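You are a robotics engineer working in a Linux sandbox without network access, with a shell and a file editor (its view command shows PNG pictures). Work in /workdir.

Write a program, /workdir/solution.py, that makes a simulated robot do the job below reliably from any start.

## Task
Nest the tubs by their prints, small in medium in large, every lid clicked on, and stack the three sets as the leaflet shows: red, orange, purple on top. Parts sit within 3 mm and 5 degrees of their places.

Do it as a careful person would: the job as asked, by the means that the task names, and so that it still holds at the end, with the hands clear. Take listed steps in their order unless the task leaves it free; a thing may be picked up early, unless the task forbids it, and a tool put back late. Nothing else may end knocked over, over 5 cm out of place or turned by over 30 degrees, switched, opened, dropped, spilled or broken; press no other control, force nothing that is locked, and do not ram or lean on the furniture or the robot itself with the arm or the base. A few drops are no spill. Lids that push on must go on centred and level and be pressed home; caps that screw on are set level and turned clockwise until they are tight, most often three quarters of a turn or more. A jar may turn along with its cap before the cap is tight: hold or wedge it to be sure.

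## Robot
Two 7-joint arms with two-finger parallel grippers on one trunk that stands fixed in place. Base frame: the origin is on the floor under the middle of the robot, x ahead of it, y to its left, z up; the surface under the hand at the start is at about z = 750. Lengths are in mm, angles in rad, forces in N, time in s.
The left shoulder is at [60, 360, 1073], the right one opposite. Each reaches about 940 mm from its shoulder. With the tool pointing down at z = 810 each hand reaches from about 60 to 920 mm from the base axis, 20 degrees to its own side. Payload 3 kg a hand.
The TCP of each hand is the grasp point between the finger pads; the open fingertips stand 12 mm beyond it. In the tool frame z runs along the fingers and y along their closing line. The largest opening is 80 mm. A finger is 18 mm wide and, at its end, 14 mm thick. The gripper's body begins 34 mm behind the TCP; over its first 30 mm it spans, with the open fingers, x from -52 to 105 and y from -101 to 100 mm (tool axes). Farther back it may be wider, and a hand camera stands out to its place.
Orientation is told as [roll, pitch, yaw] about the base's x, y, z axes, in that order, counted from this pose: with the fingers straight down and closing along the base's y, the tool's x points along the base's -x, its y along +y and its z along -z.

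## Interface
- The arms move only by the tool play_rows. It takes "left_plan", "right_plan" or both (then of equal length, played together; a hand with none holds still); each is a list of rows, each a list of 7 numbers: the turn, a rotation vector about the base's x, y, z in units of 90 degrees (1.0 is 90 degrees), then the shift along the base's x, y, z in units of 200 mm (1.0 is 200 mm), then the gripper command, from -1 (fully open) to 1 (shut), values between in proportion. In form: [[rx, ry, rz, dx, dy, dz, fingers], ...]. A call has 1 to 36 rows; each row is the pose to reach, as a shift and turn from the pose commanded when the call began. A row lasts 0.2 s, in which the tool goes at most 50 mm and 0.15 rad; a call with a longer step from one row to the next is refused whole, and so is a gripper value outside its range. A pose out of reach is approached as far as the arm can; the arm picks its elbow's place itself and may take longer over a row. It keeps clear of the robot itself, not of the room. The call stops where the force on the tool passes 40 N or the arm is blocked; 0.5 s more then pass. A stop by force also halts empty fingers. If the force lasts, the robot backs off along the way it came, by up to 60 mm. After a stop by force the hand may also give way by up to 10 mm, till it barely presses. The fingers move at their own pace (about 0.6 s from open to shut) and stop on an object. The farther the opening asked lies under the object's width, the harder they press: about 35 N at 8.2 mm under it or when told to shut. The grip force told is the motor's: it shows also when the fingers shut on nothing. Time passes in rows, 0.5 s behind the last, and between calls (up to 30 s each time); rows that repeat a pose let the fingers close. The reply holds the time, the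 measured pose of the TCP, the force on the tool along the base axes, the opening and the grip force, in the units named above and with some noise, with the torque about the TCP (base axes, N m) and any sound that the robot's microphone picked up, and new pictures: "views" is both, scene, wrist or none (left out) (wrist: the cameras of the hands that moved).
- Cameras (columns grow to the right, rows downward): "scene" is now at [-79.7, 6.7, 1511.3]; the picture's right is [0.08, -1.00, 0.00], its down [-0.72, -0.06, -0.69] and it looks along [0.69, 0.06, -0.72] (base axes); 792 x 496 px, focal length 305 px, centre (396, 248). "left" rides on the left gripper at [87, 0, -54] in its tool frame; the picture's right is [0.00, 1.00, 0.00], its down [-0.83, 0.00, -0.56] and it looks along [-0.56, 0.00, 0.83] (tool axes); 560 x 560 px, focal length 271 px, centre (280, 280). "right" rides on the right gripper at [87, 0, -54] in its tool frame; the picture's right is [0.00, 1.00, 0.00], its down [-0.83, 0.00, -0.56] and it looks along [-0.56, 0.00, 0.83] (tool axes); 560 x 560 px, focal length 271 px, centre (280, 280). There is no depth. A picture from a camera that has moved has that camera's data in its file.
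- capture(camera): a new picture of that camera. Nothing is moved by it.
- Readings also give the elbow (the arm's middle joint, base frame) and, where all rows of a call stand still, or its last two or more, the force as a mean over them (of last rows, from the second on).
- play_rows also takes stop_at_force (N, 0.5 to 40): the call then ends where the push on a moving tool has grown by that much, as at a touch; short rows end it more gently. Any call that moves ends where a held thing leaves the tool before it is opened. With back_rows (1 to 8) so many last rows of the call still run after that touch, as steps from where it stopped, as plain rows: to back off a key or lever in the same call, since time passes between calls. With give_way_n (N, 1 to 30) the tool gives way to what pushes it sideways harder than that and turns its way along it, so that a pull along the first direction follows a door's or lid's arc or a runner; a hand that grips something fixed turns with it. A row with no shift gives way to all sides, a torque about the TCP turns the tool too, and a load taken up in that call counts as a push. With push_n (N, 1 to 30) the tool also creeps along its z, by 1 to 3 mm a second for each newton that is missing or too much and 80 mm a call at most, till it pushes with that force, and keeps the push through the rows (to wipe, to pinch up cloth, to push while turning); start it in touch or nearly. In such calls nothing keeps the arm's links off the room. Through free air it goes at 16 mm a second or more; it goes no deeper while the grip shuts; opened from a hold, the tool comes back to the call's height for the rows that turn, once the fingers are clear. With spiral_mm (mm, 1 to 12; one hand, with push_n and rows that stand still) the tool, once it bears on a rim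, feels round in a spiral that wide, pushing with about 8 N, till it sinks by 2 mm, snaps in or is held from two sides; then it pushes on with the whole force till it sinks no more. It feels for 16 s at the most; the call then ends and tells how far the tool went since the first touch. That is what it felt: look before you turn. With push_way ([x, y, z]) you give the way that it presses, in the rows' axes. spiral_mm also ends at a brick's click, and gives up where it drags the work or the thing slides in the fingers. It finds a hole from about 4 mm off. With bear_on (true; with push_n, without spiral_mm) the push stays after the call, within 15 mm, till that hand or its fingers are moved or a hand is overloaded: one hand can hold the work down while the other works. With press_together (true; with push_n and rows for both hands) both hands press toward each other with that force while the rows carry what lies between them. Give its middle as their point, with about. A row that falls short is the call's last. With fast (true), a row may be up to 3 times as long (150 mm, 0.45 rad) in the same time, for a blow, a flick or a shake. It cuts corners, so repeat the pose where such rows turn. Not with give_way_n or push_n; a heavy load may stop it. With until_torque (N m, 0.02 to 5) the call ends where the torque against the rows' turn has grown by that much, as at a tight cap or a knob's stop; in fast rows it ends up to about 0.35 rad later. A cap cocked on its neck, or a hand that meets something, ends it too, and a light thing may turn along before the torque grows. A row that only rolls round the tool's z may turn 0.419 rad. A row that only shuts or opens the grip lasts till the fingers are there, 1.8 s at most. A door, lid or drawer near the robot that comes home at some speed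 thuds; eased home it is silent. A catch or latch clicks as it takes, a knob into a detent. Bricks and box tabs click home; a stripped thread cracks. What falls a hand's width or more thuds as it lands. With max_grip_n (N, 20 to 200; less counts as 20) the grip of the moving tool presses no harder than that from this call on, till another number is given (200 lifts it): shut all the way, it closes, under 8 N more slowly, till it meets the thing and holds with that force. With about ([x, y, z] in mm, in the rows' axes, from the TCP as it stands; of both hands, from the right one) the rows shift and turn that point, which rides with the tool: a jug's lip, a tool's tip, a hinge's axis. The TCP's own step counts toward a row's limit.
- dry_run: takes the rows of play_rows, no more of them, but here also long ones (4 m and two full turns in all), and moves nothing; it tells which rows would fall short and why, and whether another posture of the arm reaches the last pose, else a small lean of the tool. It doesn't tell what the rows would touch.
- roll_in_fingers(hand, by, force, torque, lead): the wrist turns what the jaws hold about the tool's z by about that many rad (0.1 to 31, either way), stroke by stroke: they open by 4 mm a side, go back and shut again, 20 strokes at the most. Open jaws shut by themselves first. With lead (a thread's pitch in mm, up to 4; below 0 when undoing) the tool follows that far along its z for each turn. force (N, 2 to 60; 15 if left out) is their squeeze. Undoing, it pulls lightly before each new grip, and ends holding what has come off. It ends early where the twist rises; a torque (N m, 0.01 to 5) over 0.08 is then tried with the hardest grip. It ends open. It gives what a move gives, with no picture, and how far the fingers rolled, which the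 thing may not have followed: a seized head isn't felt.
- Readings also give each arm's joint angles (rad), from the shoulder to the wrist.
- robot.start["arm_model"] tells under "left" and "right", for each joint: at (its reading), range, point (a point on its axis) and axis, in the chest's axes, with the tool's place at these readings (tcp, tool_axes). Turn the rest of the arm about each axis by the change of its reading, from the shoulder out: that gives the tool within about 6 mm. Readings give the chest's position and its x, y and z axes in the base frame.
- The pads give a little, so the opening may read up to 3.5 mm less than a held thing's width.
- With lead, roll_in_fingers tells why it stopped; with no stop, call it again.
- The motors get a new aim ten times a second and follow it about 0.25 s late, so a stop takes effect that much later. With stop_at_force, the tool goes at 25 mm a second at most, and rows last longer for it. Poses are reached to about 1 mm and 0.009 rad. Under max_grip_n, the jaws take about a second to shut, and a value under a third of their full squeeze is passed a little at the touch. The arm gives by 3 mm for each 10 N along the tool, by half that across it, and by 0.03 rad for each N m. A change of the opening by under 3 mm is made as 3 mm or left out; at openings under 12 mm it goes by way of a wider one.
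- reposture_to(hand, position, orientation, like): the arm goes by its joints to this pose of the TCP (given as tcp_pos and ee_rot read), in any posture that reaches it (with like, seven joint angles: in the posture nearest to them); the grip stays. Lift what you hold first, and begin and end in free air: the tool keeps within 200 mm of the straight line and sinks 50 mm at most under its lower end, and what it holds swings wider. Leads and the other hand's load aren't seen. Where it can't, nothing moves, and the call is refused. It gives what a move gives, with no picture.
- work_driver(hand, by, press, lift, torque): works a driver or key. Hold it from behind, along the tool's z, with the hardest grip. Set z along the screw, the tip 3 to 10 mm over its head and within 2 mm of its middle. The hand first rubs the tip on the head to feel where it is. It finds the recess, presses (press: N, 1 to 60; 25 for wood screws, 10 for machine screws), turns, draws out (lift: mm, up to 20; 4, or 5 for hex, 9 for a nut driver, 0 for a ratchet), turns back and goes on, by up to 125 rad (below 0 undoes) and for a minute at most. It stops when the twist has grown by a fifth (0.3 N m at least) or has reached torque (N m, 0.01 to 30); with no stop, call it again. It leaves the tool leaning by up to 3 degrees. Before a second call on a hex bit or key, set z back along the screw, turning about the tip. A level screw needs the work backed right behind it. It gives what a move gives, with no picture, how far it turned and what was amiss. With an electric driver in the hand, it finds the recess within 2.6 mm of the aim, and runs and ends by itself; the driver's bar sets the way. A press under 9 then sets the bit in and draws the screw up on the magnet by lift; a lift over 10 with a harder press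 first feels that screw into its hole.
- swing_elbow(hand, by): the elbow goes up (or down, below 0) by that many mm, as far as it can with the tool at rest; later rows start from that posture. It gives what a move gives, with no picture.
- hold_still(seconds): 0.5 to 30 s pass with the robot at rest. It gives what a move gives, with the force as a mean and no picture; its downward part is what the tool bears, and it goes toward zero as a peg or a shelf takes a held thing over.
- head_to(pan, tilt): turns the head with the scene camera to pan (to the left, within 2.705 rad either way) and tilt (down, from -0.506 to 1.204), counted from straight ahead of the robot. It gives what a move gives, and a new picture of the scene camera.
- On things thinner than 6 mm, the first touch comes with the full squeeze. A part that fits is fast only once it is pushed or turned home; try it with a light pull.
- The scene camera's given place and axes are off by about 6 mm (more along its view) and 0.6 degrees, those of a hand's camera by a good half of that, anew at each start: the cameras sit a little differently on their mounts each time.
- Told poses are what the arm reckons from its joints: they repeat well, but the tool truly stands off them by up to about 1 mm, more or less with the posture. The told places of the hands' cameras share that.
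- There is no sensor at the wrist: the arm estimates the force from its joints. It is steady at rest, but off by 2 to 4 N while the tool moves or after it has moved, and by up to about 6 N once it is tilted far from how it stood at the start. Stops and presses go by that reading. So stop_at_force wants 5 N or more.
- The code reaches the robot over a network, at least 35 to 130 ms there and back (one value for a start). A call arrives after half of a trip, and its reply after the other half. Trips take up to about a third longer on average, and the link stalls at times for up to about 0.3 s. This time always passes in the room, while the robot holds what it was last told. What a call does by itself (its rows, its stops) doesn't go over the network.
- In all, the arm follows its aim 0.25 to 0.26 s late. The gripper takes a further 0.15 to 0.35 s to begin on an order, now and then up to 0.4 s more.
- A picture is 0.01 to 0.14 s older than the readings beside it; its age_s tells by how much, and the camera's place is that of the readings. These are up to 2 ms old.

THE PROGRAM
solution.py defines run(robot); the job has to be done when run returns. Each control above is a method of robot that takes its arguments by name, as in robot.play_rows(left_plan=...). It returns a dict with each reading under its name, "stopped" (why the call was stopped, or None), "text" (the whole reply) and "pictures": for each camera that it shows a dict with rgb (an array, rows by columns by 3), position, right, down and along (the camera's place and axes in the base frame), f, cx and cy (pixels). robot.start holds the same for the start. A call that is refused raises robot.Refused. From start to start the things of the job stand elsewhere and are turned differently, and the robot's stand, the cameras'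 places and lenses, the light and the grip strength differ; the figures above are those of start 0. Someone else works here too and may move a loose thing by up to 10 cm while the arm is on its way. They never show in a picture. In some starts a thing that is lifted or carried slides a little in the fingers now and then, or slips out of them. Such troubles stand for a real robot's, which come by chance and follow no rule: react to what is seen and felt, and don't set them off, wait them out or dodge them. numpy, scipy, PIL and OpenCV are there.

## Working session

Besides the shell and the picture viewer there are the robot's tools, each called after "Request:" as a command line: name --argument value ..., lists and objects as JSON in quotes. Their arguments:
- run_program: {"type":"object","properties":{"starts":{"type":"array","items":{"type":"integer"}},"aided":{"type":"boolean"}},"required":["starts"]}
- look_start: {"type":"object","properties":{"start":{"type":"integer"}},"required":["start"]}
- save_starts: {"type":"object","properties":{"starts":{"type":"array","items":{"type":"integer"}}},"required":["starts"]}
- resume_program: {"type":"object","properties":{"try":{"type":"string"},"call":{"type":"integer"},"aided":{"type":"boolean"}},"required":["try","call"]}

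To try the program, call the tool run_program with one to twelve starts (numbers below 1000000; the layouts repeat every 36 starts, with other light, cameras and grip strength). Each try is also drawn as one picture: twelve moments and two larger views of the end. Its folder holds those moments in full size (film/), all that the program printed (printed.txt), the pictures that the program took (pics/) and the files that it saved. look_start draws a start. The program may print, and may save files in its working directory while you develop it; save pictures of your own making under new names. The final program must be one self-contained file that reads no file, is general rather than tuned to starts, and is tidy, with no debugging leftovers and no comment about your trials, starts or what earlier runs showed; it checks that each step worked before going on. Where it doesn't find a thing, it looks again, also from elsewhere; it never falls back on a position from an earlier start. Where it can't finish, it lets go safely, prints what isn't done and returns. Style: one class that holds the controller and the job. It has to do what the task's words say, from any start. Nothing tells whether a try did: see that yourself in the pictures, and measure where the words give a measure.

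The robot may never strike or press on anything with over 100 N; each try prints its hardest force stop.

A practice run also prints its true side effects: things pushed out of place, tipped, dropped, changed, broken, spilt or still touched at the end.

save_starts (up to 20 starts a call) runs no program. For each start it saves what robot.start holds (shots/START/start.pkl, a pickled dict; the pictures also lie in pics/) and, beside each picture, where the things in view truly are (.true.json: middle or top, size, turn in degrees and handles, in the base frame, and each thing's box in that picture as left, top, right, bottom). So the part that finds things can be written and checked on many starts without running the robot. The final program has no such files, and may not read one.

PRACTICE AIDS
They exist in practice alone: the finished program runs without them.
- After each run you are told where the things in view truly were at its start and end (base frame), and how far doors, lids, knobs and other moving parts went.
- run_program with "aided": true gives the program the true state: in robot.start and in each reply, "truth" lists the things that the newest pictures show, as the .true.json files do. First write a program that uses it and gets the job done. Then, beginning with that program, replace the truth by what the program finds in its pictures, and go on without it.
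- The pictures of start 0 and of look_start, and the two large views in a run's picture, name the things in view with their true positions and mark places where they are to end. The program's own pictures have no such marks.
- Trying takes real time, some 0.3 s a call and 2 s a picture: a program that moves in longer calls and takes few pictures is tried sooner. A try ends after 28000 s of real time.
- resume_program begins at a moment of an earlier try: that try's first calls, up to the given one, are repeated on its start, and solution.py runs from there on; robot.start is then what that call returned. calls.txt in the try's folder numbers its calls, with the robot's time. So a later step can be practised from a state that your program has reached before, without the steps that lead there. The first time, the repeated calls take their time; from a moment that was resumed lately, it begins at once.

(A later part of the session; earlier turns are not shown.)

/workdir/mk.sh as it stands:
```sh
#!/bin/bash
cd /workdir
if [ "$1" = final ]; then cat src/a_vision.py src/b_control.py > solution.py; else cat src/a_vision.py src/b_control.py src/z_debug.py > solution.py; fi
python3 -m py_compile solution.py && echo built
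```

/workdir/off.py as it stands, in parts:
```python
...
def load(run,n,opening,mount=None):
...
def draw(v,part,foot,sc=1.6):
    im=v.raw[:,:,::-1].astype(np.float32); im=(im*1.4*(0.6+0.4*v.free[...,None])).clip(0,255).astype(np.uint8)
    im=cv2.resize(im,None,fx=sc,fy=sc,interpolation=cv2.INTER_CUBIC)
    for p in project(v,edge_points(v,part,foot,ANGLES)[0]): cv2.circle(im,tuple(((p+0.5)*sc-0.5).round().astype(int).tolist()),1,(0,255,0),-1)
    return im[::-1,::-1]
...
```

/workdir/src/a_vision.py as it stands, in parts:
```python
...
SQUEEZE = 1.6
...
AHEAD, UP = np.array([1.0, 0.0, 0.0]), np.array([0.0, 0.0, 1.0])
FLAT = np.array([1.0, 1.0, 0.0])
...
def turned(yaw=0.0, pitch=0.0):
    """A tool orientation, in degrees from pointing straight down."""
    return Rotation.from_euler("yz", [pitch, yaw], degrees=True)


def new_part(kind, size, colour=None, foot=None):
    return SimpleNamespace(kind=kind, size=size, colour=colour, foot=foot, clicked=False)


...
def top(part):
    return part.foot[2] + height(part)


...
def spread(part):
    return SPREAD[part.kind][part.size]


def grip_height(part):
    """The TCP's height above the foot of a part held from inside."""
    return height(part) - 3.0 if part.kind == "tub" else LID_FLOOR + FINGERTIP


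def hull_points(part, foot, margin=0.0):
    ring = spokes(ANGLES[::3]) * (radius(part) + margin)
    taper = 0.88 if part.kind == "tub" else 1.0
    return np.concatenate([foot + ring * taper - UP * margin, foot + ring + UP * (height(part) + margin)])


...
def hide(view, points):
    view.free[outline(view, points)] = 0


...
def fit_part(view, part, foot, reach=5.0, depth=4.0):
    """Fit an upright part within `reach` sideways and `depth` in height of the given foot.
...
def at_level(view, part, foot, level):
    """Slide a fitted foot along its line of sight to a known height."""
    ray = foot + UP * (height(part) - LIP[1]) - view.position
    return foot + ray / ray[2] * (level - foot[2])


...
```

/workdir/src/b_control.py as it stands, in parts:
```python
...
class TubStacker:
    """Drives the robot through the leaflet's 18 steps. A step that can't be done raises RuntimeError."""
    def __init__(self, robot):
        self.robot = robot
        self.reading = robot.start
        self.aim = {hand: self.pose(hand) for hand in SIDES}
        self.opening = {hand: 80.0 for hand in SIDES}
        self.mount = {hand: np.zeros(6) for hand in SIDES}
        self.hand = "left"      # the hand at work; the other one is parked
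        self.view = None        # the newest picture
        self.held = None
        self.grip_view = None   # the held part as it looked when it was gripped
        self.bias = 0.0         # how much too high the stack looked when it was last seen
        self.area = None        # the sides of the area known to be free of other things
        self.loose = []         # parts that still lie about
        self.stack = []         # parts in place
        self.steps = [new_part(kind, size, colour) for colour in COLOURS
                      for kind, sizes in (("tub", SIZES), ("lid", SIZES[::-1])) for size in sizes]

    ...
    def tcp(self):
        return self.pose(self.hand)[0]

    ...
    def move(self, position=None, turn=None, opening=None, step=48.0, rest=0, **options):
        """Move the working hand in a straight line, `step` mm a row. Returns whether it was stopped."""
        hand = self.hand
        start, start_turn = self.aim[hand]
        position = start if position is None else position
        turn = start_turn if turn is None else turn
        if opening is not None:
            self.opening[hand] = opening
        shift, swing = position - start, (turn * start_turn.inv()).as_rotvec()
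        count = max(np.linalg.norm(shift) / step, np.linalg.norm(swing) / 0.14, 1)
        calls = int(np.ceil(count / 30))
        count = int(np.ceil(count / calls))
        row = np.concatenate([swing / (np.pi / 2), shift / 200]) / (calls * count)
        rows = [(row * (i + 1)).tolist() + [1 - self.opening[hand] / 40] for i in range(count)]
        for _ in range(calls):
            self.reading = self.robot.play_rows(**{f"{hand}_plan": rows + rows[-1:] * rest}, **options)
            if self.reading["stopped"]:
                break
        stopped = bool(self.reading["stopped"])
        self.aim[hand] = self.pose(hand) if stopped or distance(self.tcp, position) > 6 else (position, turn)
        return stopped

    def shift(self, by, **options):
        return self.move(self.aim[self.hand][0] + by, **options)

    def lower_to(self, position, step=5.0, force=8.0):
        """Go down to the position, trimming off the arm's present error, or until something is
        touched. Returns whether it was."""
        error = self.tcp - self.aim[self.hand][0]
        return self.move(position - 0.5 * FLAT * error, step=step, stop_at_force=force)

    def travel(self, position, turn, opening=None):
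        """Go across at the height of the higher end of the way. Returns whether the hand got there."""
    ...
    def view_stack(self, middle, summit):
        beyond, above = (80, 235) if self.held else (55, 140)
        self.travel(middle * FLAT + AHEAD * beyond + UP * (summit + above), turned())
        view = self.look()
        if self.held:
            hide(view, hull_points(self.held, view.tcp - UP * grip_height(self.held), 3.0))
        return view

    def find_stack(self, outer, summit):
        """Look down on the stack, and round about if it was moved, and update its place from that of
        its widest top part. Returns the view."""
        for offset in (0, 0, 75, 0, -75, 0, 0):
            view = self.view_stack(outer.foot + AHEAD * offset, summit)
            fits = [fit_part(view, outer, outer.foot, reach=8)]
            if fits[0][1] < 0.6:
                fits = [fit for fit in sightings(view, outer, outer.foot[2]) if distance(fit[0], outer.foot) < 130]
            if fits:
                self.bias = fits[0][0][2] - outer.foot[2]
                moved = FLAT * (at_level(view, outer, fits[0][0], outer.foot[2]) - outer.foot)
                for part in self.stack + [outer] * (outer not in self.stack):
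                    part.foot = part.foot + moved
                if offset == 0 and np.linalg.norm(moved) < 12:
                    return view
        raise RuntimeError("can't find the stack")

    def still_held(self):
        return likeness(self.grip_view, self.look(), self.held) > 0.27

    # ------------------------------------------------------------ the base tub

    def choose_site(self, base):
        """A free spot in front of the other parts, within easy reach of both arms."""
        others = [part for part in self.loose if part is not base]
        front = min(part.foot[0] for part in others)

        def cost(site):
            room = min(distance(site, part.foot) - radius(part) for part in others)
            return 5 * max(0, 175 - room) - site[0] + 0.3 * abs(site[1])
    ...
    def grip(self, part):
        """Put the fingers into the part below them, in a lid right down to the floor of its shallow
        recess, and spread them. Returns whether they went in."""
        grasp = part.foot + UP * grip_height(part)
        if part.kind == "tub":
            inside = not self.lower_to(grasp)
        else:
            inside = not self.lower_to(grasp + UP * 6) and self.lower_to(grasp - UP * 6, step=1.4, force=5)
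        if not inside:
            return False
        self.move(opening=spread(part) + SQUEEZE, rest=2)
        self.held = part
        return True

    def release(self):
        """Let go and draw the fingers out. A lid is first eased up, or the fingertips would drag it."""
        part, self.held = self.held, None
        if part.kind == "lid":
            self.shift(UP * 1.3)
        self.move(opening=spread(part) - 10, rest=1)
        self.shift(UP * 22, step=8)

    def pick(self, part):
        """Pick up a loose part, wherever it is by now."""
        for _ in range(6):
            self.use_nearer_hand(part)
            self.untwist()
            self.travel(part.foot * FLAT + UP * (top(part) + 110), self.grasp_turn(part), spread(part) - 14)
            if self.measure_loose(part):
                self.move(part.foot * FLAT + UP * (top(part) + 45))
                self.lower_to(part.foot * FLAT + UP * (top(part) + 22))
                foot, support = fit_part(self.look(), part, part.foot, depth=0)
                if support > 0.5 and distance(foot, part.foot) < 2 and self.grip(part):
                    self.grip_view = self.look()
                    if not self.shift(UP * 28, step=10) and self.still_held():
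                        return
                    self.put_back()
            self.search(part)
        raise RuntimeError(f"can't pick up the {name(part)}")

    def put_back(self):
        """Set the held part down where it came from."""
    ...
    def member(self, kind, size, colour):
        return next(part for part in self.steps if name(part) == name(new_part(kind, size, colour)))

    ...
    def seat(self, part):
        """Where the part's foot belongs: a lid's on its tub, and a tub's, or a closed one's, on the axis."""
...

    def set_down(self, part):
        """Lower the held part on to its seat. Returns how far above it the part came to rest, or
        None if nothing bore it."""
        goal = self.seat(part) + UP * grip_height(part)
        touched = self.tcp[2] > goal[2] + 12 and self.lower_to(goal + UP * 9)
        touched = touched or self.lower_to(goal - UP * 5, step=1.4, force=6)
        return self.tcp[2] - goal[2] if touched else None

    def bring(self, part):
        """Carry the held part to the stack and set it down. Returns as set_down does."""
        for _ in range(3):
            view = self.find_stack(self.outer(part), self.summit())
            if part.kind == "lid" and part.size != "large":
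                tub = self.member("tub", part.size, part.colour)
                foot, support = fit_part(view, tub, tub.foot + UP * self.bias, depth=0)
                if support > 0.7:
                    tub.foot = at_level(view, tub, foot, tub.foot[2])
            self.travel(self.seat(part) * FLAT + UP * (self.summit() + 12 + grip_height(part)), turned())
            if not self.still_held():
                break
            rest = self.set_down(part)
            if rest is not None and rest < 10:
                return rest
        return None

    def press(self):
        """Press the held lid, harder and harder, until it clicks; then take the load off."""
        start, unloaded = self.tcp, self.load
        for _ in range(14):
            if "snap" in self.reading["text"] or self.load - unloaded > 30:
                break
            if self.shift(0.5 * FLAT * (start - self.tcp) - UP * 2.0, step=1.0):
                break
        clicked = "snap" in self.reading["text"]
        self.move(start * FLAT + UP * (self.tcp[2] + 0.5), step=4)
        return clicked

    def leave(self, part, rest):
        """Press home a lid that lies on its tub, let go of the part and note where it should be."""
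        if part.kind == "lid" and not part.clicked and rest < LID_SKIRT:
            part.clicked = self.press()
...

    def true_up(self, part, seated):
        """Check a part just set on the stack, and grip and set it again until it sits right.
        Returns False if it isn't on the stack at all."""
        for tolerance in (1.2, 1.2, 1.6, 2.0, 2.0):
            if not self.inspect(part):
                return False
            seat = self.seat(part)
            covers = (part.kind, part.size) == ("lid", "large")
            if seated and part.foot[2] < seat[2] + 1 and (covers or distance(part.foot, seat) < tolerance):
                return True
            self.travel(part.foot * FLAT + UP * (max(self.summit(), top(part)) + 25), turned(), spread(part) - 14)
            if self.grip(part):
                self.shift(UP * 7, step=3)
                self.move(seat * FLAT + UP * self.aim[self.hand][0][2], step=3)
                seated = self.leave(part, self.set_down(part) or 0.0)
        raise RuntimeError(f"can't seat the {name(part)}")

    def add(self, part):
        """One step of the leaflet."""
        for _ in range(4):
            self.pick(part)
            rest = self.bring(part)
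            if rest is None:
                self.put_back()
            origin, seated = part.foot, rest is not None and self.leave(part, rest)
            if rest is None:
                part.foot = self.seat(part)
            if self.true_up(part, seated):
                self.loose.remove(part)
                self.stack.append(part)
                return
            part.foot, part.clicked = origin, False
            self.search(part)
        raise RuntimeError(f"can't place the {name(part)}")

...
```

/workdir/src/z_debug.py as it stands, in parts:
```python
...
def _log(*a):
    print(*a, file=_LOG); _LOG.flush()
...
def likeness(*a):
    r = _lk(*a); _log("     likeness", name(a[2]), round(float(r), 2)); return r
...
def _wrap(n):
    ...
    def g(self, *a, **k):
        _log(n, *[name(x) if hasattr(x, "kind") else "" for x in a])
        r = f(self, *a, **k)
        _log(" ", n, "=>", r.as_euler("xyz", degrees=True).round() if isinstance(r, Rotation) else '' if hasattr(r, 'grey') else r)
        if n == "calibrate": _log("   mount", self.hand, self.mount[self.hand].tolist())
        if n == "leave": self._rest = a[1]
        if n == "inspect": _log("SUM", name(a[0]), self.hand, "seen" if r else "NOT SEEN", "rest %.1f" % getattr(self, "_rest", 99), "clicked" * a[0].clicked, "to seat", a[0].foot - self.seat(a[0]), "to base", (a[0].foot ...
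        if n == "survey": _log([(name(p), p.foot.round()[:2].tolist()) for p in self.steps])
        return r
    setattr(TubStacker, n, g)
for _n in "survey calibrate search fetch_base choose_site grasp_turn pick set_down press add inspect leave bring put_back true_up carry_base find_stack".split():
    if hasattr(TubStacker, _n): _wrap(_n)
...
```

```bash
cd /workdir && awk '/capture pic64/{p=1} p' runs/017_start13/log.txt | cut -c1-210 | head -120; grep -E "likeness" runs/017_start13/log.txt | tail -9
```

```text
  #239 capture pic64
     fit large red tub from [410.15  79.17 750.  ] -> [409.91  79.22 750.69] 0.99 ('TRUE', [410.0, 79.0], [750.0, 818.0], 0)
  find_stack => 
     fit medium red lid from [409.49  79.03 809.79] -> [409.96  79.67 804.43] 1.0 ('TRUE', [410.0, 79.0], [802.0, 819.0], 4)
  inspect => True
SUM medium red lid left seen rest 7.6  to seat [-0.11  0.56  7.6 ] to base [-0.91  0.62] bias 0.7 t 293.6
  #240 t=295 l [408.6, 80.6, 958.5] [-0.005, 0.007, 0.002] F[0.1, -0.5, -1.1] w40.1 0.0 q[ 0.56 -0.13  0.12]  
  #241 t=296 l [408.8, 80.0, 843.8] [-0.003, 0.005, 0.002] F[-1.4, 0.7, 0.2] w40.1 0.0 q[0.55 0.16 0.12]  
  #242 t=298 l [408.9, 80.2, 832.2] [-0.003, 0.005, 0.002] F[0.1, 0.1, -0.2] w40.1 0.1 q[0.55 0.2  0.12]  
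  #243 t=300 l [409.2, 79.4, 820.9] [-0.003, 0.005, 0.002] F[-1.0, 1.0, 0.7] w40.1 0.2 q[0.56 0.23 0.11]  stopped in row 9 (left hand): the force on the tool changed by as much
  #244 t=302 l [409.2, 79.4, 821.0] [-0.003, 0.005, 0.002] F[-0.8, 1.1, 0.8] w55.1 0.1 q[0.56 0.23 0.11]  
  #245 t=303 l [408.6, 80.2, 828.2] [-0.003, 0.005, 0.002] F[-1.5, 1.5, -1.2] w55.1 0.1 q[0.55 0.21 0.11]  
  #246 t=303 l [408.6, 80.2, 828.0] [-0.003, 0.005, 0.002] F[-1.5, 1.5, -1.0] w55.1 0.0 q[0.55 0.21 0.11]  
set_down medium red lid
  #247 t=305 l [410.0, 79.4, 823.6] [-0.003, 0.005, 0.002] F[0.0, 0.9, 0.0] w55.1 0.1 q[0.55 0.23 0.11]  stopped in row 6 (left hand): the force on the tool changed by as much
  set_down => 5.100000000000023
leave medium red lid 
press
  #248 t=306 l [408.9, 79.9, 821.3] [-0.003, 0.005, 0.002] F[-0.3, 1.2, 0.8] w55.1 0.1 q[0.56 0.23 0.11]  
  #249 t=307 l [409.6, 79.8, 821.0] [-0.003, 0.005, 0.002] F[0.1, 0.8, 4.0] w55.1 0.0 q[0.56 0.23 0.11]  
  #250 t=309 l [409.8, 79.6, 820.8] [-0.002, 0.003, 0.002] F[-0.6, 0.5, 3.9] w55.1 0.1 q[0.56 0.24 0.11]  
  #251 t=310 l [410.2, 79.4, 819.3] [0.0, 0.003, 0.002] F[-3.2, 1.5, 11.7] w55.1 0.1 q[0.56 0.24 0.1 ]   heard: snap
  #252 t=311 l [408.8, 80.2, 819.6] [-0.002, 0.005, 0.002] F[-0.2, 0.5, 0.1] w55.1 0.1 q[0.56 0.24 0.11]  
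  press => True
  #253 t=311 l [408.8, 80.4, 820.3] [-0.003, 0.005, 0.002] F[-0.4, 0.0, -0.4] w55.1 0.0 q[0.56 0.23 0.11]  
  #254 t=313 l [409.0, 80.3, 821.3] [-0.003, 0.005, 0.002] F[-0.8, -0.1, -0.5] w44.0 0.1 q[0.55 0.23 0.11]  
  #255 t=314 l [408.7, 80.4, 842.8] [-0.003, 0.005, 0.002] F[-1.3, -0.3, -1.1] w44.0 0.1 q[0.55 0.17 0.12]  
  leave => True
inspect medium red lid
find_stack large red tub 
  #256 t=315 l [408.7, 80.3, 957.9] [-0.005, 0.005, 0.003] F[0.1, -0.5, -0.7] w44.0 0.1 q[ 0.53 -0.13  0.14]  
  #257 t=316 l [464.2, 79.4, 957.8] [-0.001, -0.002, 0.002] F[-2.0, -0.6, -1.0] w44.0 0.0 q[ 0.5  -0.    0.11]  
  #258 capture pic65
     fit large red tub from [410.04  79.2  750.  ] -> [410.12  79.16 750.44] 1.0 ('TRUE', [410.0, 79.0], [750.0, 818.0], 0)
  find_stack => 
     fit medium red lid from [408.97  80.15 801.94] -> [409.2   79.59 801.35] 1.0 ('TRUE', [409.0, 80.0], [802.0, 811.0], 0)
  inspect => True
SUM medium red lid left seen rest 5.1 clicked to seat [-1.03  0.45  0.  ] to base [-1.03  0.45] bias 0.4 t 316.1
  true_up => True
  add => None
add large red lid
pick large red lid
grasp_turn large red lid
  grasp_turn => [ 0.  0. 75.]
  #259 t=319 l [728.4, 376.1, 958.3] [0.0, 0.0, 1.312] F[-1.2, -0.6, 0.1] w60.2 0.0 q[ 0.17  0.49 -0.22]  
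  #260 t=320 l [728.5, 376.1, 872.3] [-0.002, -0.002, 1.307] F[-1.5, 0.0, -1.5] w60.2 0.0 q[ 0.15  0.61 -0.2 ]  
  #261 capture pic66
     fit large red lid from [729.31 375.22 752.5 ] -> [729.2  379.27 750.19] 1.0 ('TRUE', [728.0, 379.0], [750.0, 759.0], 0)
  #262 t=321 l [728.0, 379.8, 805.0] [-0.001, -0.003, 1.305] F[-1.0, -0.6, 0.4] w60.2 0.1 q[ 0.13  0.74 -0.18]  
  #263 t=322 l [728.8, 379.8, 781.5] [0.0, -0.003, 1.305] F[-0.1, -0.5, 0.3] w60.2 0.2 q[ 0.13  0.79 -0.17]  
  #264 capture pic67
     fit large red lid from [729.2  379.27 750.19] -> [729.53 378.96 750.19] 0.73 ('TRUE', [728.0, 379.0], [750.0, 759.0], 0)
  #265 t=324 l [729.0, 380.0, 773.2] [0.0, -0.003, 1.305] F[-1.7, -1.0, -0.3] w60.2 0.0 q[ 0.13  0.8  -0.17]  
  #266 t=325 l [728.7, 379.2, 768.6] [0.0, -0.003, 1.305] F[-1.0, 0.3, 0.6] w60.2 0.1 q[ 0.13  0.81 -0.17]  stopped in row 5 (left hand): the force on the tool changed by as much
  #267 t=327 l [728.7, 379.2, 768.7] [0.0, -0.003, 1.305] F[-1.0, 0.4, 0.2] w75.1 0.0 q[ 0.13  0.81 -0.17]  
  #268 capture pic68
  #269 t=328 l [728.6, 379.7, 796.7] [0.0, -0.003, 1.305] F[-0.7, 0.0, -2.4] w75.1 0.2 q[ 0.13  0.75 -0.18]  
  #270 capture pic69
     likeness large red lid 0.29
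  pick => None
bring large red lid
find_stack large red tub 
  #271 t=330 l [728.1, 379.0, 1053.3] [0.0, -0.002, 1.309] F[-0.2, -0.4, -2.5] w75.1 0.1 q[ 0.17  0.39 -0.24]  
  #272 t=332 l [489.6, 78.6, 1053.6] [0.004, -0.002, -0.002] F[-0.6, 0.0, -0.6] w75.1 0.0 q[ 0.48 -0.08  0.09]  
  #273 capture pic70
     fit large red tub from [410.2   79.14 750.  ] -> [409.5   79.39 750.46] 1.0 ('TRUE', [410.0, 79.0], [750.0, 818.0], 0)
  find_stack => 
  #274 t=334 l [408.8, 79.6, 1052.9] [-0.001, -0.001, 0.002] F[-2.5, 0.3, 0.1] w75.1 0.0 q[ 0.53 -0.28  0.14]  
  #275 t=335 l [409.1, 79.6, 847.4] [0.004, 0.0, 0.0] F[-1.8, -0.4, 1.0] w75.1 0.1 q[0.51 0.16 0.16]  
  #276 capture pic71
     likeness large red lid 0.24
  bring => None
put_back
grasp_turn large red lid
  grasp_turn => [ 0.  0. 75.]
  #277 t=337 l [409.0, 79.2, 1049.8] [0.0, 0.0, 0.002] F[-1.2, -0.3, -1.4] w75.1 0.0 q[ 0.5  -0.28  0.17]  
  #278 t=340 l [728.9, 378.6, 1050.0] [-0.002, 0.002, 1.311] F[-1.9, -0.7, -1.2] w75.1 0.0 q[ 0.14  0.39 -0.2 ]  
  #279 t=342 l [728.9, 379.7, 847.1] [0.0, 0.0, 1.309] F[-1.9, -0.5, -0.6] w75.1 0.0 q[ 0.12  0.66 -0.17]  
  #280 t=346 l [729.6, 379.2, 768.5] [0.0, -0.002, 1.307] F[-0.1, 0.2, 3.0] w75.1 0.0 q[ 0.11  0.81 -0.15]  
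  #281 t=347 l [729.4, 379.1, 768.5] [0.0, -0.002, 1.307] F[-0.6, -0.2, 1.7] w75.1 0.1 q[ 0.11  0.81 -0.15]  
  #282 t=348 l [729.4, 379.1, 768.6] [0.0, -0.002, 1.316] F[-1.4, 0.4, 2.3] w65.1 0.0 q[ 0.11  0.81 -0.15]  
  #283 t=350 l [729.0, 379.1, 791.0] [0.0, -0.002, 1.316] F[-0.7, -0.4, -0.9] w65.1 0.1 q[ 0.12  0.76 -0.16]  
  put_back => None
true_up large red lid 
inspect large red lid
  #284 t=351 l [729.0, 379.6, 960.7] [-0.002, 0.0, 1.309] F[-1.3, 0.0, -0.5] w65.1 0.0 q[ 0.15  0.48 -0.21]  
  #285 t=353 l [464.2, 79.0, 960.0] [0.0, -0.002, -0.005] F[-1.0, 1.3, -1.2] w65.1 0.0 q[ 0.46 -0.01  0.15]  
  #286 capture pic72
     fit large red lid from [409.52  79.38 810.96] -> [403.33  72.76 797.42] 0.15 ('TRUE', [729.0, 378.0], [750.0, 759.0], 0)
  inspect => False
SUM large red lid left NOT SEEN rest 5.1  to seat [0. 0. 0.] to base [0. 0.] bias 0.5 t 353.4
  true_up => False
search large red lid
  #287 t=355 l [464.2, 80.0, 1030.5] [-0.004, 0.0, 0.0] F[-0.4, 0.2, -1.7] w65.1 0.1 q[ 0.46 -0.12  0.15]  
  #288 t=357 l [739.5, 379.9, 1031.1] [0.0, 0.004, -0.002] F[-0.2, 0.8, -0.1] w80.1 0.1 q[ 0.08  0.44 -0.13]  
  #289 capture pic73
  search => None
pick large red lid
grasp_turn large red lid
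  grasp_turn => [ 0.  0. 75.]
  #290 t=360 l [728.4, 380.8, 1030.7] [0.002, 0.005, 1.318] F[-2.4, -0.3, -1.1] w60.0 0.1 q[ 0.23  0.42 -0.31]  
  #291 t=362 l [727.4, 380.3, 873.0] [-0.003, 0.0, 1.311] F[-0.2, -1.0, 1.2] w60.0 0.1 q[ 0.2   0.62 -0.26]  
  #292 capture pic74
     fit large red lid from [727.76 380.15 752.5 ] -> [729.43 379.3  750.54] 1.0 ('TRUE', [729.0, 378.0], [750.0, 759.0], 0)
  #293 t=363 l [729.2, 379.7, 806.1] [-0.002, 0.0, 1.309] F[0.2, 0.8, 0.2] w60.0 0.0 q[ 0.18  0.74 -0.23]  
  #294 t=364 l [729.4, 379.8, 782.4] [-0.002, 0.0, 1.311] F[-0.9, 0.4, 0.8] w60.0 0.1 q[ 0.17  0.79 -0.22]  
  #295 capture pic75
     fit large red lid from [729.43 379.3  750.54] -> [729.75 378.56 750.54] 0.73 ('TRUE', [729.0, 378.0], [750.0, 759.0], 0)
  #296 t=366 l [729.3, 380.0, 774.0] [-0.002, 0.0, 1.311] F[-1.5, 0.1, -0.1] w60.0 0.1 q[ 0.17  0.81 -0.22]  
  #297 t=368 l [729.9, 378.9, 769.0] [0.0, 0.0, 1.309] F[-0.6, 0.6, 1.4] w60.0 0.0 q[ 0.17  0.82 -0.22]  stopped in row 8 (left hand): the force on the tool changed by as much
  #298 t=369 l [729.9, 378.9, 769.0] [0.0, 0.0, 1.309] F[-0.6, 0.7, 1.0] w75.1 0.0 q[ 0.17  0.82 -0.22]  
  #299 capture pic76
  #300 t=370 l [729.1, 379.0, 796.8] [0.0, 0.0, 1.311] F[-1.1, 0.5, -0.2] w75.1 0.1 q[ 0.18  0.76 -0.23]  
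  #301 capture pic77
     likeness large red lid 0.28
  pick => None
bring large red lid
find_stack large red tub 
  #302 t=372 l [728.7, 379.5, 1053.0] [0.0, 0.002, 1.314] F[-1.2, -0.4, -0.4] w75.1 0.1 q[ 0.23  0.4  -0.3 ]  
  #303 t=375 l [488.6, 79.8, 1052.1] [0.003, 0.0, 0.003] F[-1.6, 2.0, -2.1] w75.1 0.1 q[ 0.55 -0.08  0.04]  
     likeness medium red lid 0.3
     likeness large red lid 0.29
     likeness large red lid 0.24
     likeness large red lid 0.28
     likeness large red lid 0.23
     likeness large red lid 0.31
     likeness large red lid 0.26
     likeness large red lid 0.3
     likeness large red lid 0.25
```

```bash
cd /workdir && cat > t9.py <<'EOF'
exec(open('off.py').read())
run='runs/017_start13'
ims=[]
for size,ns in (('small',(49,50,51,52)),('medium',(57,58,59,60)),('large',(68,69,70,71,76,77,78,79))):
    p=new_part('lid',size,'red')
    for n in ns:
        v=load(run,n,spread(p)+1)
        f0=v.tcp-UP*grip_height(p)
        o=[]
        for d in (0,4):
            f,s=fit_part(v,p,f0,reach=3,depth=d)
            o+=[v.turn.inv().apply(f-f0),round(s,2)]
        print(size,n,*o, 'if 12 lower/higher',[round(fit_part(v,p,f0+UP*dz,reach=3,depth=0)[1],2) for dz in (-12,-6,6,12)])
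        if n in (52,60,71): ims.append(draw(v,p,f,1.1))
cv2.imwrite('pics/a.png',np.hstack(ims))
EOF
python3 t9.py
```

```text
small 49 [-1.37 -0.39 -0.  ] 0.86 [-0.6  -0.3  -1.01] 1.0 if 12 lower/higher [np.float64(0.47), np.float64(0.47), np.float64(0.31), np.float64(0.39)]
small 50 [-1.44 -0.29 -0.  ] 0.88 [-0.64 -0.3  -1.06] 1.0 if 12 lower/higher [np.float64(0.52), np.float64(0.46), np.float64(0.35), np.float64(0.39)]
small 51 [-1.32 -0.4   0.  ] 0.8 [-0.49 -0.56 -1.06] 0.9 if 12 lower/higher [np.float64(0.3), np.float64(0.35), np.float64(0.24), np.float64(0.39)]
small 52 [-1.34 -0.39 -0.  ] 0.76 [-0.4  -0.65 -1.52] 0.88 if 12 lower/higher [np.float64(0.48), np.float64(0.46), np.float64(0.33), np.float64(0.42)]
medium 57 [-1.16 -0.39 -0.01] 0.52 [-0.4  -0.39 -1.42] 1.0 if 12 lower/higher [np.float64(0.41), np.float64(0.54), np.float64(0.35), 0.0]
medium 58 [-1.25 -0.38 -0.01] 0.6 [-0.45 -0.38 -1.38] 0.98 if 12 lower/higher [np.float64(0.37), np.float64(0.48), np.float64(0.32), 0.0]
medium 59 [-1.23 -0.99  0.  ] 0.58 [-0.28 -0.44 -1.61] 1.0 if 12 lower/higher [np.float64(0.49), np.float64(0.42), np.float64(0.37), np.float64(0.32)]
medium 60 [-1.   -0.27  0.  ] 0.47 [-0.38 -0.49 -1.31] 0.87 if 12 lower/higher [np.float64(0.2), np.float64(0.32), np.float64(0.19), np.float64(0.32)]
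large 68 [-1.6  -0.13  0.01] 0.72 [-1.04 -0.52 -1.46] 0.81 if 12 lower/higher [np.float64(0.33), np.float64(0.34), np.float64(0.28), 0.0]
large 69 [-1.67 -0.54  0.01] 0.65 [-1.04 -0.52 -1.32] 0.9 if 12 lower/higher [np.float64(0.35), np.float64(0.37), np.float64(0.25), 0.0]
large 70 [-1.57 -0.95  0.01] 0.67 [-1.   -0.54 -1.23] 1.0 if 12 lower/higher [np.float64(0.3), np.float64(0.37), np.float64(0.35), 0.0]
large 71 [-1.49 -0.3   0.  ] 0.57 [-1.03 -0.54 -1.14] 0.98 if 12 lower/higher [np.float64(0.31), np.float64(0.3), np.float64(0.3), 0.0]
large 76 [-1.8  -0.26  0.  ] 0.7 [-1.24 -0.57 -1.37] 0.87 if 12 lower/higher [np.float64(0.37), np.float64(0.35), np.float64(0.28), 0.0]
large 77 [-1.88 -0.7   0.  ] 0.66 [-1.24 -0.57 -1.36] 0.89 if 12 lower/higher [np.float64(0.37), np.float64(0.37), np.float64(0.28), 0.0]
large 78 [-1.8  -0.92  0.  ] 0.67 [-1.22 -0.56 -1.22] 1.0 if 12 lower/higher [np.float64(0.31), np.float64(0.35), np.float64(0.35), 0.0]
large 79 [-1.72 -0.28 -0.  ] 0.61 [-1.23 -0.6  -1.18] 1.0 if 12 lower/higher [np.float64(0.31), np.float64(0.32), np.float64(0.32), 0.0]
```

View /workdir/pics/a.png

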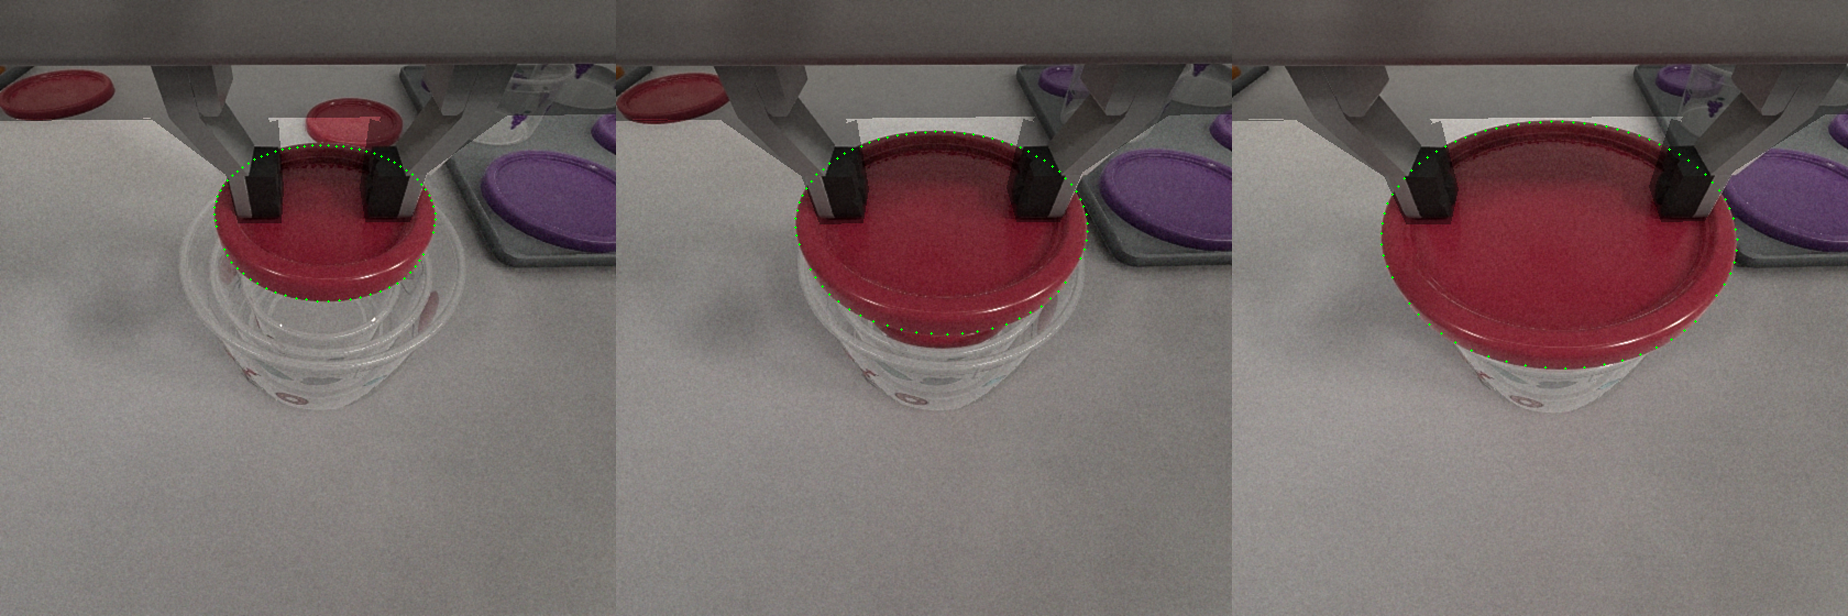

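```bash
cd /workdir && cat > src/x_exp2.py <<'EOF'

def run(robot):
    np.set_printoptions(precision=2, suppress=True, linewidth=200)
    r0 = robot.hold_still(seconds=0.5)
    class R:
        def __getattr__(s, k): return getattr(robot, k)
        start = r0
    j = TubStacker(R())
    j.mount["left"] = np.array([0.0016444905266364746, 0.0031249879584436258, -0.010846419999790559, 6.126115282230979, -3.12340989727635, -5.509476502287066])
    lid = new_part("lid", "medium", "red"); j.opening["left"] = spread(lid) + SQUEEZE
    big = new_part("tub", "large", "red", np.array([410, 79, 750.])); med = new_part("tub", "medium", "red", np.array([409, 79, 753.]))
    def look():
        j.travel(np.array([490, 79, 1053.]), turned())
        v0 = j.look()
        j.move(rest=2)
        v = j.look()
        f, s = fit_part(v, lid, v.tcp - UP * 17, reach=3); hang = f - v.tcp
        for w in (v0, v):
            hide(w, hull_points(lid, w.tcp - UP * 17, 3.0))
            for p in (big, med):
                f, s2 = fit_part(w, p, p.foot); p.foot = at_level(w, p, f, p.foot[2])
            print("  big", big.foot, "med", med.foot, round(s2, 2), "hang", hang, round(s, 2))
        return hang
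    for off in ((0, 0), (1.2, 0), (0, -1.2), (-2, 0), (0, 2), (3, 0)):
        hang = look()
        goal = med.foot + UP * (56 - 7.5) - hang + np.array([*off, 0])
        print("OFF", off, "goal", goal)
        j.travel(goal + UP * 28, turned())
        j.lower_to(goal + UP * 10)
        j.lower_to(goal + UP * 1.8, step=1.4, force=6)
        start, un = j.tcp, j.load
        print("   touch", j.tcp - goal, j.reading["left_contact_force"], bool(j.reading["stopped"]))
        for _ in range(8):
            if j.tcp[2] < goal[2] + 2.3 or j.load - un > 22: break
            j.shift(0.5 * FLAT * (start - j.tcp) - UP * 1.5, step=1.0)
            print("   press", j.tcp - goal, j.reading["left_contact_force"], "snap" in j.reading["text"])
        if "snap" in j.reading["text"]: break
        j.move(start * FLAT + UP * (goal[2] + 25), step=5)
    look()
EOF
cat src/a_vision.py src/b_control.py src/x_exp2.py > solution.py
```

```text
(no output)
```

Request:
resume_program --try "017_start13" --call 203

```text
start 13: the program ran to its end; ended at 271 s after 19 calls; force stops 0; side effects: tub medium/cap is still touched; picture: runs/018_start13/film.png
truly, at the start (base frame, mm): large printed tub middle [893.0, 80.0, 784.0], turned -147.0 degrees; medium printed tub middle [720.0, 238.0, 778.0], turned -90.0 degrees; small printed tub middle [579.0, 327.0, 772.0], turned -88.0 degrees; large orange print tub middle [766.0, 661.0, 789.0], turned -90.0 degrees; medium orange print tub middle [681.0, 519.0, 783.0], turned -90.0 degrees; small orange print tub middle [535.0, 679.0, 777.0], turned -90.0 degrees; large grape print tub middle [738.0, -243.0, 789.0], turned -89.0 degrees; medium grape print tub middle [649.0, -103.0, 783.0], turned -89.0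 degrees; small grape print tub middle [507.0, -267.0, 777.0], turned -89.0 degrees; large lid middle [728.0, 379.0, 755.0], turned -90.0 degrees; medium lid middle [656.0, 34.0, 755.0], turned -90.0 degrees; small lid middle [598.0, 167.0, 755.0], turned -88.0 degrees; large orange lid middle [556.0, 533.0, 760.0], turned -90.0 degrees; medium orange lid middle [642.0, 669.0, 760.0], turned -90.0 degrees; small orange lid middle [784.0, 517.0, 760.0], turned -90.0 degrees; large purple lid middle [524.0, -120.0, 760.0], turned -89.0 degrees
truly, at the end (base frame, mm): large printed tub middle [409.0, 80.0, 784.0], turned -139.0 degrees; medium printed tub middle [489.0, 80.0, 1014.0], turned -90.0 degrees; small printed tub middle [491.0, 78.0, 1011.0], turned -88.0 degrees; large orange print tub middle [766.0, 661.0, 789.0], turned -90.0 degrees; medium orange print tub middle [681.0, 519.0, 783.0], turned -90.0 degrees; small orange print tub middle [535.0, 679.0, 777.0], turned -90.0 degrees; large grape print tub middle [738.0, -243.0, 789.0], turned -89.0 degrees; medium grape print tub middle [649.0, -103.0, 783.0], turned -89.0 degrees; small grape print tub middle [507.0, -267.0, 777.0], turned -89.0 degrees; large lid middle [728.0, 379.0, 755.0], turned -90.0 degrees; medium lid middle [489.0, 80.0, 1039.0], turned -30.0 degrees; large orange lid middle [556.0, 533.0, 760.0], turned -90.0 degrees; medium orange lid middle [642.0, 669.0, 760.0], turned -90.0 degrees; small orange lid middle [784.0, 517.0, 760.0], turned -90.0 degrees; large purple lid middle [524.0, -120.0, 760.0], turned -89.0 degrees; medium purple lid middle [614.0, -254.0, 760.0], turned -89.0 degrees
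  big [409.68  79.82 750.  ] med [408.89  79.9  753.  ] 1.0 hang [  0.26   0.05 -18.39] 1.0
  big [409.54  79.83 750.  ] med [408.78  79.92 753.  ] 1.0 hang [  0.26   0.05 -18.39] 1.0
OFF (0, 0) goal [408.52  79.87 819.89]
   touch [ 0.58 -0.27  3.91] [-0.7, -0.7, 0.1] True
   press [ 0.58 -0.47  3.81] [-1.2, -0.9, 2.2] False
   press [ 0.68 -0.37  3.71] [-1.9, -1.8, 7.3] False
   press [ 0.78 -0.27  3.61] [-2.3, -1.3, 9.4] False
   press [-0.12  0.23 -0.49] [-2.6, 1.1, 6.5] True
  big [409.1   79.89 750.  ] med [411.15  80.6  753.  ] 0.33 hang [  0.43  -0.37 -17.77] 1.0
  big [409.06  79.82 750.  ] med [415.37  81.68 753.  ] 0.33 hang [  0.43  -0.37 -17.77] 1.0
```

```bash
cd /workdir && sed -i 's/for off in .*/for off in ((3.5, 0), (0, -2.5), (-2, 0), (0, 1.5), (1, 0)):/' src/x_exp2.py && cat src/a_vision.py src/b_control.py src/x_exp2.py > solution.py
```

```text
(no output)
```

Request:
resume_program --try "017_start13" --call 203

```text
start 13: the program ran to its end; ended at 347 s after 89 calls; force stops 0; side effects: tub medium/cap is still touched; picture: runs/019_start13/film.png
truly, at the start (base frame, mm): large printed tub middle [893.0, 80.0, 784.0], turned -147.0 degrees; medium printed tub middle [720.0, 238.0, 778.0], turned -90.0 degrees; small printed tub middle [579.0, 327.0, 772.0], turned -88.0 degrees; large orange print tub middle [766.0, 661.0, 789.0], turned -90.0 degrees; medium orange print tub middle [681.0, 519.0, 783.0], turned -90.0 degrees; small orange print tub middle [535.0, 679.0, 777.0], turned -90.0 degrees; large grape print tub middle [738.0, -243.0, 789.0], turned -89.0 degrees; medium grape print tub middle [649.0, -103.0, 783.0], turned -89.0 degrees; small grape print tub middle [507.0, -267.0, 777.0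], turned -89.0 degrees; large lid middle [728.0, 379.0, 755.0], turned -90.0 degrees; medium lid middle [656.0, 34.0, 755.0], turned -90.0 degrees; small lid middle [598.0, 167.0, 755.0], turned -88.0 degrees; large orange lid middle [556.0, 533.0, 760.0], turned -90.0 degrees; medium orange lid middle [642.0, 669.0, 760.0], turned -90.0 degrees; small orange lid middle [784.0, 517.0, 760.0], turned -90.0 degrees; large purple lid middle [524.0, -120.0, 760.0], turned -89.0 degrees
truly, at the end (base frame, mm): large printed tub middle [406.0, 82.0, 784.0], turned -139.0 degrees; medium printed tub middle [404.0, 83.0, 781.0], turned -90.0 degrees; small printed tub middle [405.0, 82.0, 778.0], turned -88.0 degrees; large orange print tub middle [766.0, 661.0, 789.0], turned -90.0 degrees; medium orange print tub middle [681.0, 519.0, 783.0], turned -90.0 degrees; small orange print tub middle [535.0, 679.0, 777.0], turned -90.0 degrees; large grape print tub middle [738.0, -243.0, 789.0], turned -89.0 degrees; medium grape print tub middle [649.0, -103.0, 783.0], turned -89.0 degrees; small grape print tub middle [507.0, -267.0, 777.0], turned -89.0 degrees; large lid middle [728.0, 379.0, 755.0], turned -90.0 degrees; medium lid middle [490.0, 80.0, 1040.0], turned -31.0 degrees; small lid middle [405.0, 82.0, 798.0], turned -87.0 degrees; large orange lid middle [556.0, 533.0, 760.0], turned -90.0 degrees; medium orange lid middle [642.0, 669.0, 760.0], turned -90.0 degrees; small orange lid middle [784.0, 517.0, 760.0], turned -90.0 degrees; large purple lid middle [524.0, -120.0, 760.0], turned -89.0 degrees
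0 hang [  0.61  -0.4  -17.99] 0.69
OFF (0, -2.5) goal [407.99  78.41 819.49]
   touch [-0.19 -0.21  6.81] [-0.9, -0.1, 0.9] True
   press [-0.09 -0.21  6.81] [-0.8, -0.1, 2.7] False
   press [ 0.01 -0.31  6.51] [-2.1, 1.0, 7.5] False
   press [ 0.21 -0.61  6.31] [-2.3, 1.4, 9.8] False
   press [ 0.11 -0.61  6.31] [-0.4, 0.3, 11.5] False
   press [ 0.01 -0.71  6.01] [-1.6, 0.8, 16.1] False
   press [ 0.21 -0.81  5.81] [-2.3, 0.8, 18.1] False
   press [ 0.71 -0.31  5.71] [-2.6, -0.7, 20.4] False
   press [ 0.91 -0.21  5.51] [-2.3, -0.8, 24.9] False
  big [409.35  80.48 750.  ] med [408.1   80.49 753.  ] 1.0 hang [ -0.3   -0.18 -17.13] 0.88
  big [409.21  80.45 750.  ] med [407.98  80.46 753.  ] 1.0 hang [ -0.3   -0.18 -17.13] 0.88
OFF (-2, 0) goal [406.28  80.64 818.63]
   touch [0.32 0.06 6.77] [-1.0, 1.7, 0.9] True
   press [ 0.42 -0.04  6.67] [-1.1, 1.7, 2.8] False
   press [ 0.82 -0.04  6.37] [-2.7, 2.0, 7.5] False
   press [0.62 0.06 6.27] [-1.2, 1.1, 9.7] False
   press [-0.08  0.66  3.27] [1.0, 0.9, 1.9] False
   press [0.02 0.16 1.67] [0.0, 2.6, 7.7] False
  big [408.01  80.77 750.  ] med [405.8   81.19 753.  ] 1.0 hang [  0.69  -0.2  -17.95] 1.0
  big [408.09  80.89 750.  ] med [405.88  81.35 753.  ] 1.0 hang [  0.69  -0.2  -17.95] 1.0
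OFF (0, 1.5) goal [405.19  83.05 819.45]
   touch [ 0.01 -0.25 15.35] [-1.5, -0.9, 0.0] True
   press [ 0.31  0.35 14.85] [-1.7, -0.4, 1.8] False
   press [ 0.61 -0.15 13.65] [-1.8, 0.7, 2.9] False
   press [ 0.31 -0.45 13.35] [-0.6, 0.6, 6.6] False
   press [ 0.21 -0.65 13.15] [-1.0, 0.9, 9.2] False
   press [ 0.11 -0.55 12.95] [-1.1, -0.6, 11.5] False
   press [ 0.11 -0.55 12.75] [-2.7, 0.1, 17.0] False
   press [ 0.41 -0.45 12.45] [-2.8, -0.2, 20.4] False
   press [ 0.51 -0.45 12.25] [-3.1, -0.2, 22.3] False
  big [406.56  82.07 750.  ] med [404.2   82.37 753.  ] 1.0 hang [  0.74  -0.72 -18.03] 1.0
  big [406.64  81.89 750.  ] med [404.27  82.21 753.  ] 1.0 hang [  0.74  -0.72 -18.03] 1.0
OFF (1, 0) goal [404.52  82.93 819.53]
   touch [-0.12 -0.13  5.37] [-1.2, -0.4, 0.6] True
   press [ 0.08 -0.03  4.67] [-1.4, 0.3, 1.1] False
   press [0.18 0.07 4.17] [-2.0, -0.1, 3.8] False
   press [ 0.48 -0.13  3.67] [-2.0, -0.4, 4.9] False
   press [ 0.28 -0.33  3.37] [-1.2, -0.4, 9.8] False
   press [-0.62  0.07  0.67] [-1.9, -0.4, 6.1] False
  big [406.5   82.18 750.  ] med [404.18  83.29 753.  ] 1.0 hang [  0.31  -0.44 -18.03] 1.0
  big [405.82  82.12 750.  ] med [403.5   83.27 753.  ] 1.0 hang [  0.31  -0.44 -18.03] 1.0
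```

```bash
cd /workdir && python3 - <<'EOF'
s=open('src/b_control.py').read()
def rep(a,b):
    global s
    assert s.count(a)==1,(s.count(a),a)
    s=s.replace(a,b)
rep('''        self.bias = 0.0         # how much too high the stack looked when it was last seen
''','''        self.hang = None        # the held part's foot, from the TCP
        self.snapped = False    # whether a lid was heard to click
''')
rep('''            if self.reading["stopped"]:
                break
''','''            self.snapped |= "snap" in self.reading["text"]
            if self.reading["stopped"]:
                break
''')
rep('''                self.bias = fits[0][0][2] - outer.foot[2]
                moved = FLAT * (at_level(view, outer, fits[0][0], outer.foot[2]) - outer.foot)
''','''                foot = fits[0][0]
                moved = (foot if outer.kind == "tub" else at_level(view, outer, foot, outer.foot[2])) - outer.foot
''')
rep('''    def still_held(self):
        return likeness(self.grip_view, self.look(), self.held) > 0.27
''','''    def still_held(self):
        """Look whether the held part is still in the fingers, and how a lid sits in them."""
        view, part = self.look(), self.held
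        if part.kind == "tub":
            return likeness(self.grip_view, view, part) > 0.27
        expected = view.tcp - UP * grip_height(part)
        foot, support = fit_part(view, part, expected, reach=3)
        if support < 0.6 or np.linalg.norm(foot - expected) > 6:
            return False
        self.hang = foot - view.tcp
        return True
''')
rep('''        self.held = part
        return True
''','''        self.held, self.hang = part, UP * (part.foot[2] - self.tcp[2])
        return True
''')
rep('''                    self.grip_view = self.look()
''','''                    self.grip_view = self.look() if part.kind == "tub" else None
''')
a=s.index('    def set_down(self, part):'); b=s.index('    def true_up(self')
s=s[:a]+'''    def set_down(self, part):
        """Lower the held part on to its seat and press a lid home. Returns how far above the seat the
        part came to rest, or None if it didn't get near it or nothing bore it."""
        goal, self.snapped = self.seat(part) - self.hang, False
        touched = self.tcp[2] > goal[2] + 12 and self.lower_to(goal + UP * 9)
        touched = touched or self.lower_to(goal - UP * 5, step=1.4, force=6)
        if not touched or self.tcp[2] > goal[2] + 10:
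            return None
        if part.kind == "lid" and not part.clicked:
            part.clicked = self.press()
        return self.tcp[2] - goal[2]

    def press(self):
        """Press the held lid, harder and harder, until it clicks; then take the load off."""
        start, unloaded = self.tcp, self.load
        for _ in range(14):
            if self.snapped or self.load - unloaded > 30:
                break
            if self.shift(0.5 * FLAT * (start - self.tcp) - UP * 2.0, step=1.0):
                break
        self.move(start * FLAT + UP * (self.tcp[2] + 0.5), step=4)
        return self.snapped

    def bring(self, part):
        """Carry the held part to the stack and set it down. Returns as set_down does."""
        for _ in range(4):
            view = self.find_stack(self.outer(part), self.summit())
            if part.kind == "lid" and part.size != "large":
                tub = self.member("tub", part.size, part.colour)
                foot, support = fit_part(view, tub, tub.foot, depth=0)
                if support > 0.7:
                    tub.foot = foot
            self.travel(self.seat(part) * FLAT + UP * (self.summit() + 12 + grip_height(part)), turned())
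            if not self.still_held():
                break
            rest = self.set_down(part)
            if rest is not None and (part.kind == "tub" or part.clicked):
                return rest
            self.shift(UP * 15, step=4)
        return None

    def leave(self, part, rest):
        """Let go of a part that was set down, and note where it should be. Returns whether it felt seated."""
        seated = rest is not None and (rest < 2.0 if part.kind == "tub" else part.clicked)
        part.foot = FLAT * (self.tcp + self.hang) + UP * (self.seat(part)[2] + (0 if seated else rest or 0))
        self.release()
        return seated

    def inspect(self, part, seated):
        """Look at a part on top of the stack and update its place. Returns whether it is there."""
        outer, summit = self.outer(part), max(self.summit(), top(part))
        before = outer.foot
        covers = (part.kind, part.size) == ("lid", "large")
        view = self.view_stack(part.foot, summit) if covers else self.find_stack(outer, summit)
        expected = part.foot + outer.foot - before
        foot, support = fit_part(view, part, expected, reach=12, depth=6)
        if support < 0.6:
            return False
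        part.foot = at_level(view, part, foot, expected[2]) if seated and foot[2] < expected[2] + 3 else foot
        return True

'''+s[b:]
rep('if not self.inspect(part):','if not self.inspect(part, seated):')
rep('self.leave(part, self.set_down(part) or 0.0)','self.leave(part, self.set_down(part))')
rep('''            self.pick(part)
            rest = self.bring(part)
            if rest is None:
                self.put_back()
            origin, seated = part.foot, rest is not None and self.leave(part, rest)
            if rest is None:
                part.foot = self.seat(part)
''','''            self.pick(part)
            origin, rest = part.foot, self.bring(part)
            if rest is None:
                self.put_back()
                part.foot, seated = self.seat(part), False
            else:
                seated = self.leave(part, rest)
''')
open('src/b_control.py','w').write(s)
s=open('src/z_debug.py').read()
rep('''"bias %.1f" % self.bias''','''"base z %.1f" % self.stack[0].foot[2]''')
rep('''self._rest = a[1]''','''self._rest = 99 if a[1] is None else a[1]
        if n == "still_held": _log("     hang", self.hang)''')
rep('carry_base find_stack','carry_base find_stack still_held')
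open('src/z_debug.py','w').write(s)
EOF
./mk.sh
```

```text
built
```

Request:
run_program --starts '[13]' --aided true

```text
start 13: the program ran to its end; ended at 851 s after 684 calls; force stops 0; side effects: none; picture: runs/020_start13/film.png
truly, at the start (base frame, mm): large printed tub middle [893.0, 80.0, 784.0], turned -147.0 degrees; medium printed tub middle [720.0, 238.0, 778.0], turned -90.0 degrees; small printed tub middle [579.0, 327.0, 772.0], turned -88.0 degrees; large orange print tub middle [766.0, 661.0, 789.0], turned -90.0 degrees; medium orange print tub middle [681.0, 519.0, 783.0], turned -90.0 degrees; small orange print tub middle [535.0, 679.0, 777.0], turned -90.0 degrees; large grape print tub middle [738.0, -243.0, 789.0], turned -89.0 degrees; medium grape print tub middle [649.0, -103.0, 783.0], turned -89.0 degrees; small grape print tub middle [507.0, -267.0, 777.0], turned -89.0 degrees; large lid middle [728.0, 379.0, 755.0], turned -90.0 degrees; medium lid middle [656.0, 34.0, 755.0], turned -90.0 degrees; small lid middle [598.0, 167.0, 755.0], turned -88.0 degrees; large orange lid middle [556.0, 533.0, 760.0], turned -90.0 degrees; medium orange lid middle [642.0, 669.0, 760.0], turned -90.0 degrees; small orange lid middle [784.0, 517.0, 760.0], turned -90.0 degrees; large purple lid middle [524.0, -120.0, 760.0], turned -89.0 degrees
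truly, at the end (base frame, mm): large printed tub middle [405.0, 74.0, 784.0], turned -143.0 degrees; medium printed tub middle [405.0, 72.0, 781.0], turned -90.0 degrees; large orange print tub middle [405.0, 74.0, 850.0], turned -130.0 degrees; medium orange print tub middle [406.0, 73.0, 847.0], turned -86.0 degrees; large grape print tub middle [406.0, 74.0, 918.0], turned -30.0 degrees; medium grape print tub middle [406.0, 73.0, 915.0], turned -88.0 degrees; small grape print tub middle [405.0, 77.0, 911.0], turned 3.0 degrees; large lid middle [405.0, 74.0, 816.0], turned -165.0 degrees; large orange lid middle [406.0, 74.0, 882.0], turned -89.0 degrees; large purple lid middle [405.0, 74.0, 949.0], turned -89.0 degrees; medium purple lid middle [405.0, 74.0, 940.0], turned -14.0 degrees; small purple lid middle [405.0, 78.0, 931.0], turned -87.0 degrees; porridge oats box middle [582.0, -440.0, 857.0], turned -63.0 degrees; orange tub tray middle [660.0, 595.0, 756.0], turned -90.0 degrees; kitchen scale tare button middle [334.0, 767.0, 769.0], slid to -0.0 (shut 0.0, open 2.0)
truly, parts that move: kitchen scale tare button slides from 0 (shut) to 2 (open) mm: -0 at the start, -0 to -0 on the way, -0 at the end
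All three sets are nested, closed and stacked.
calls 684 time 850.7 cpu 25
```

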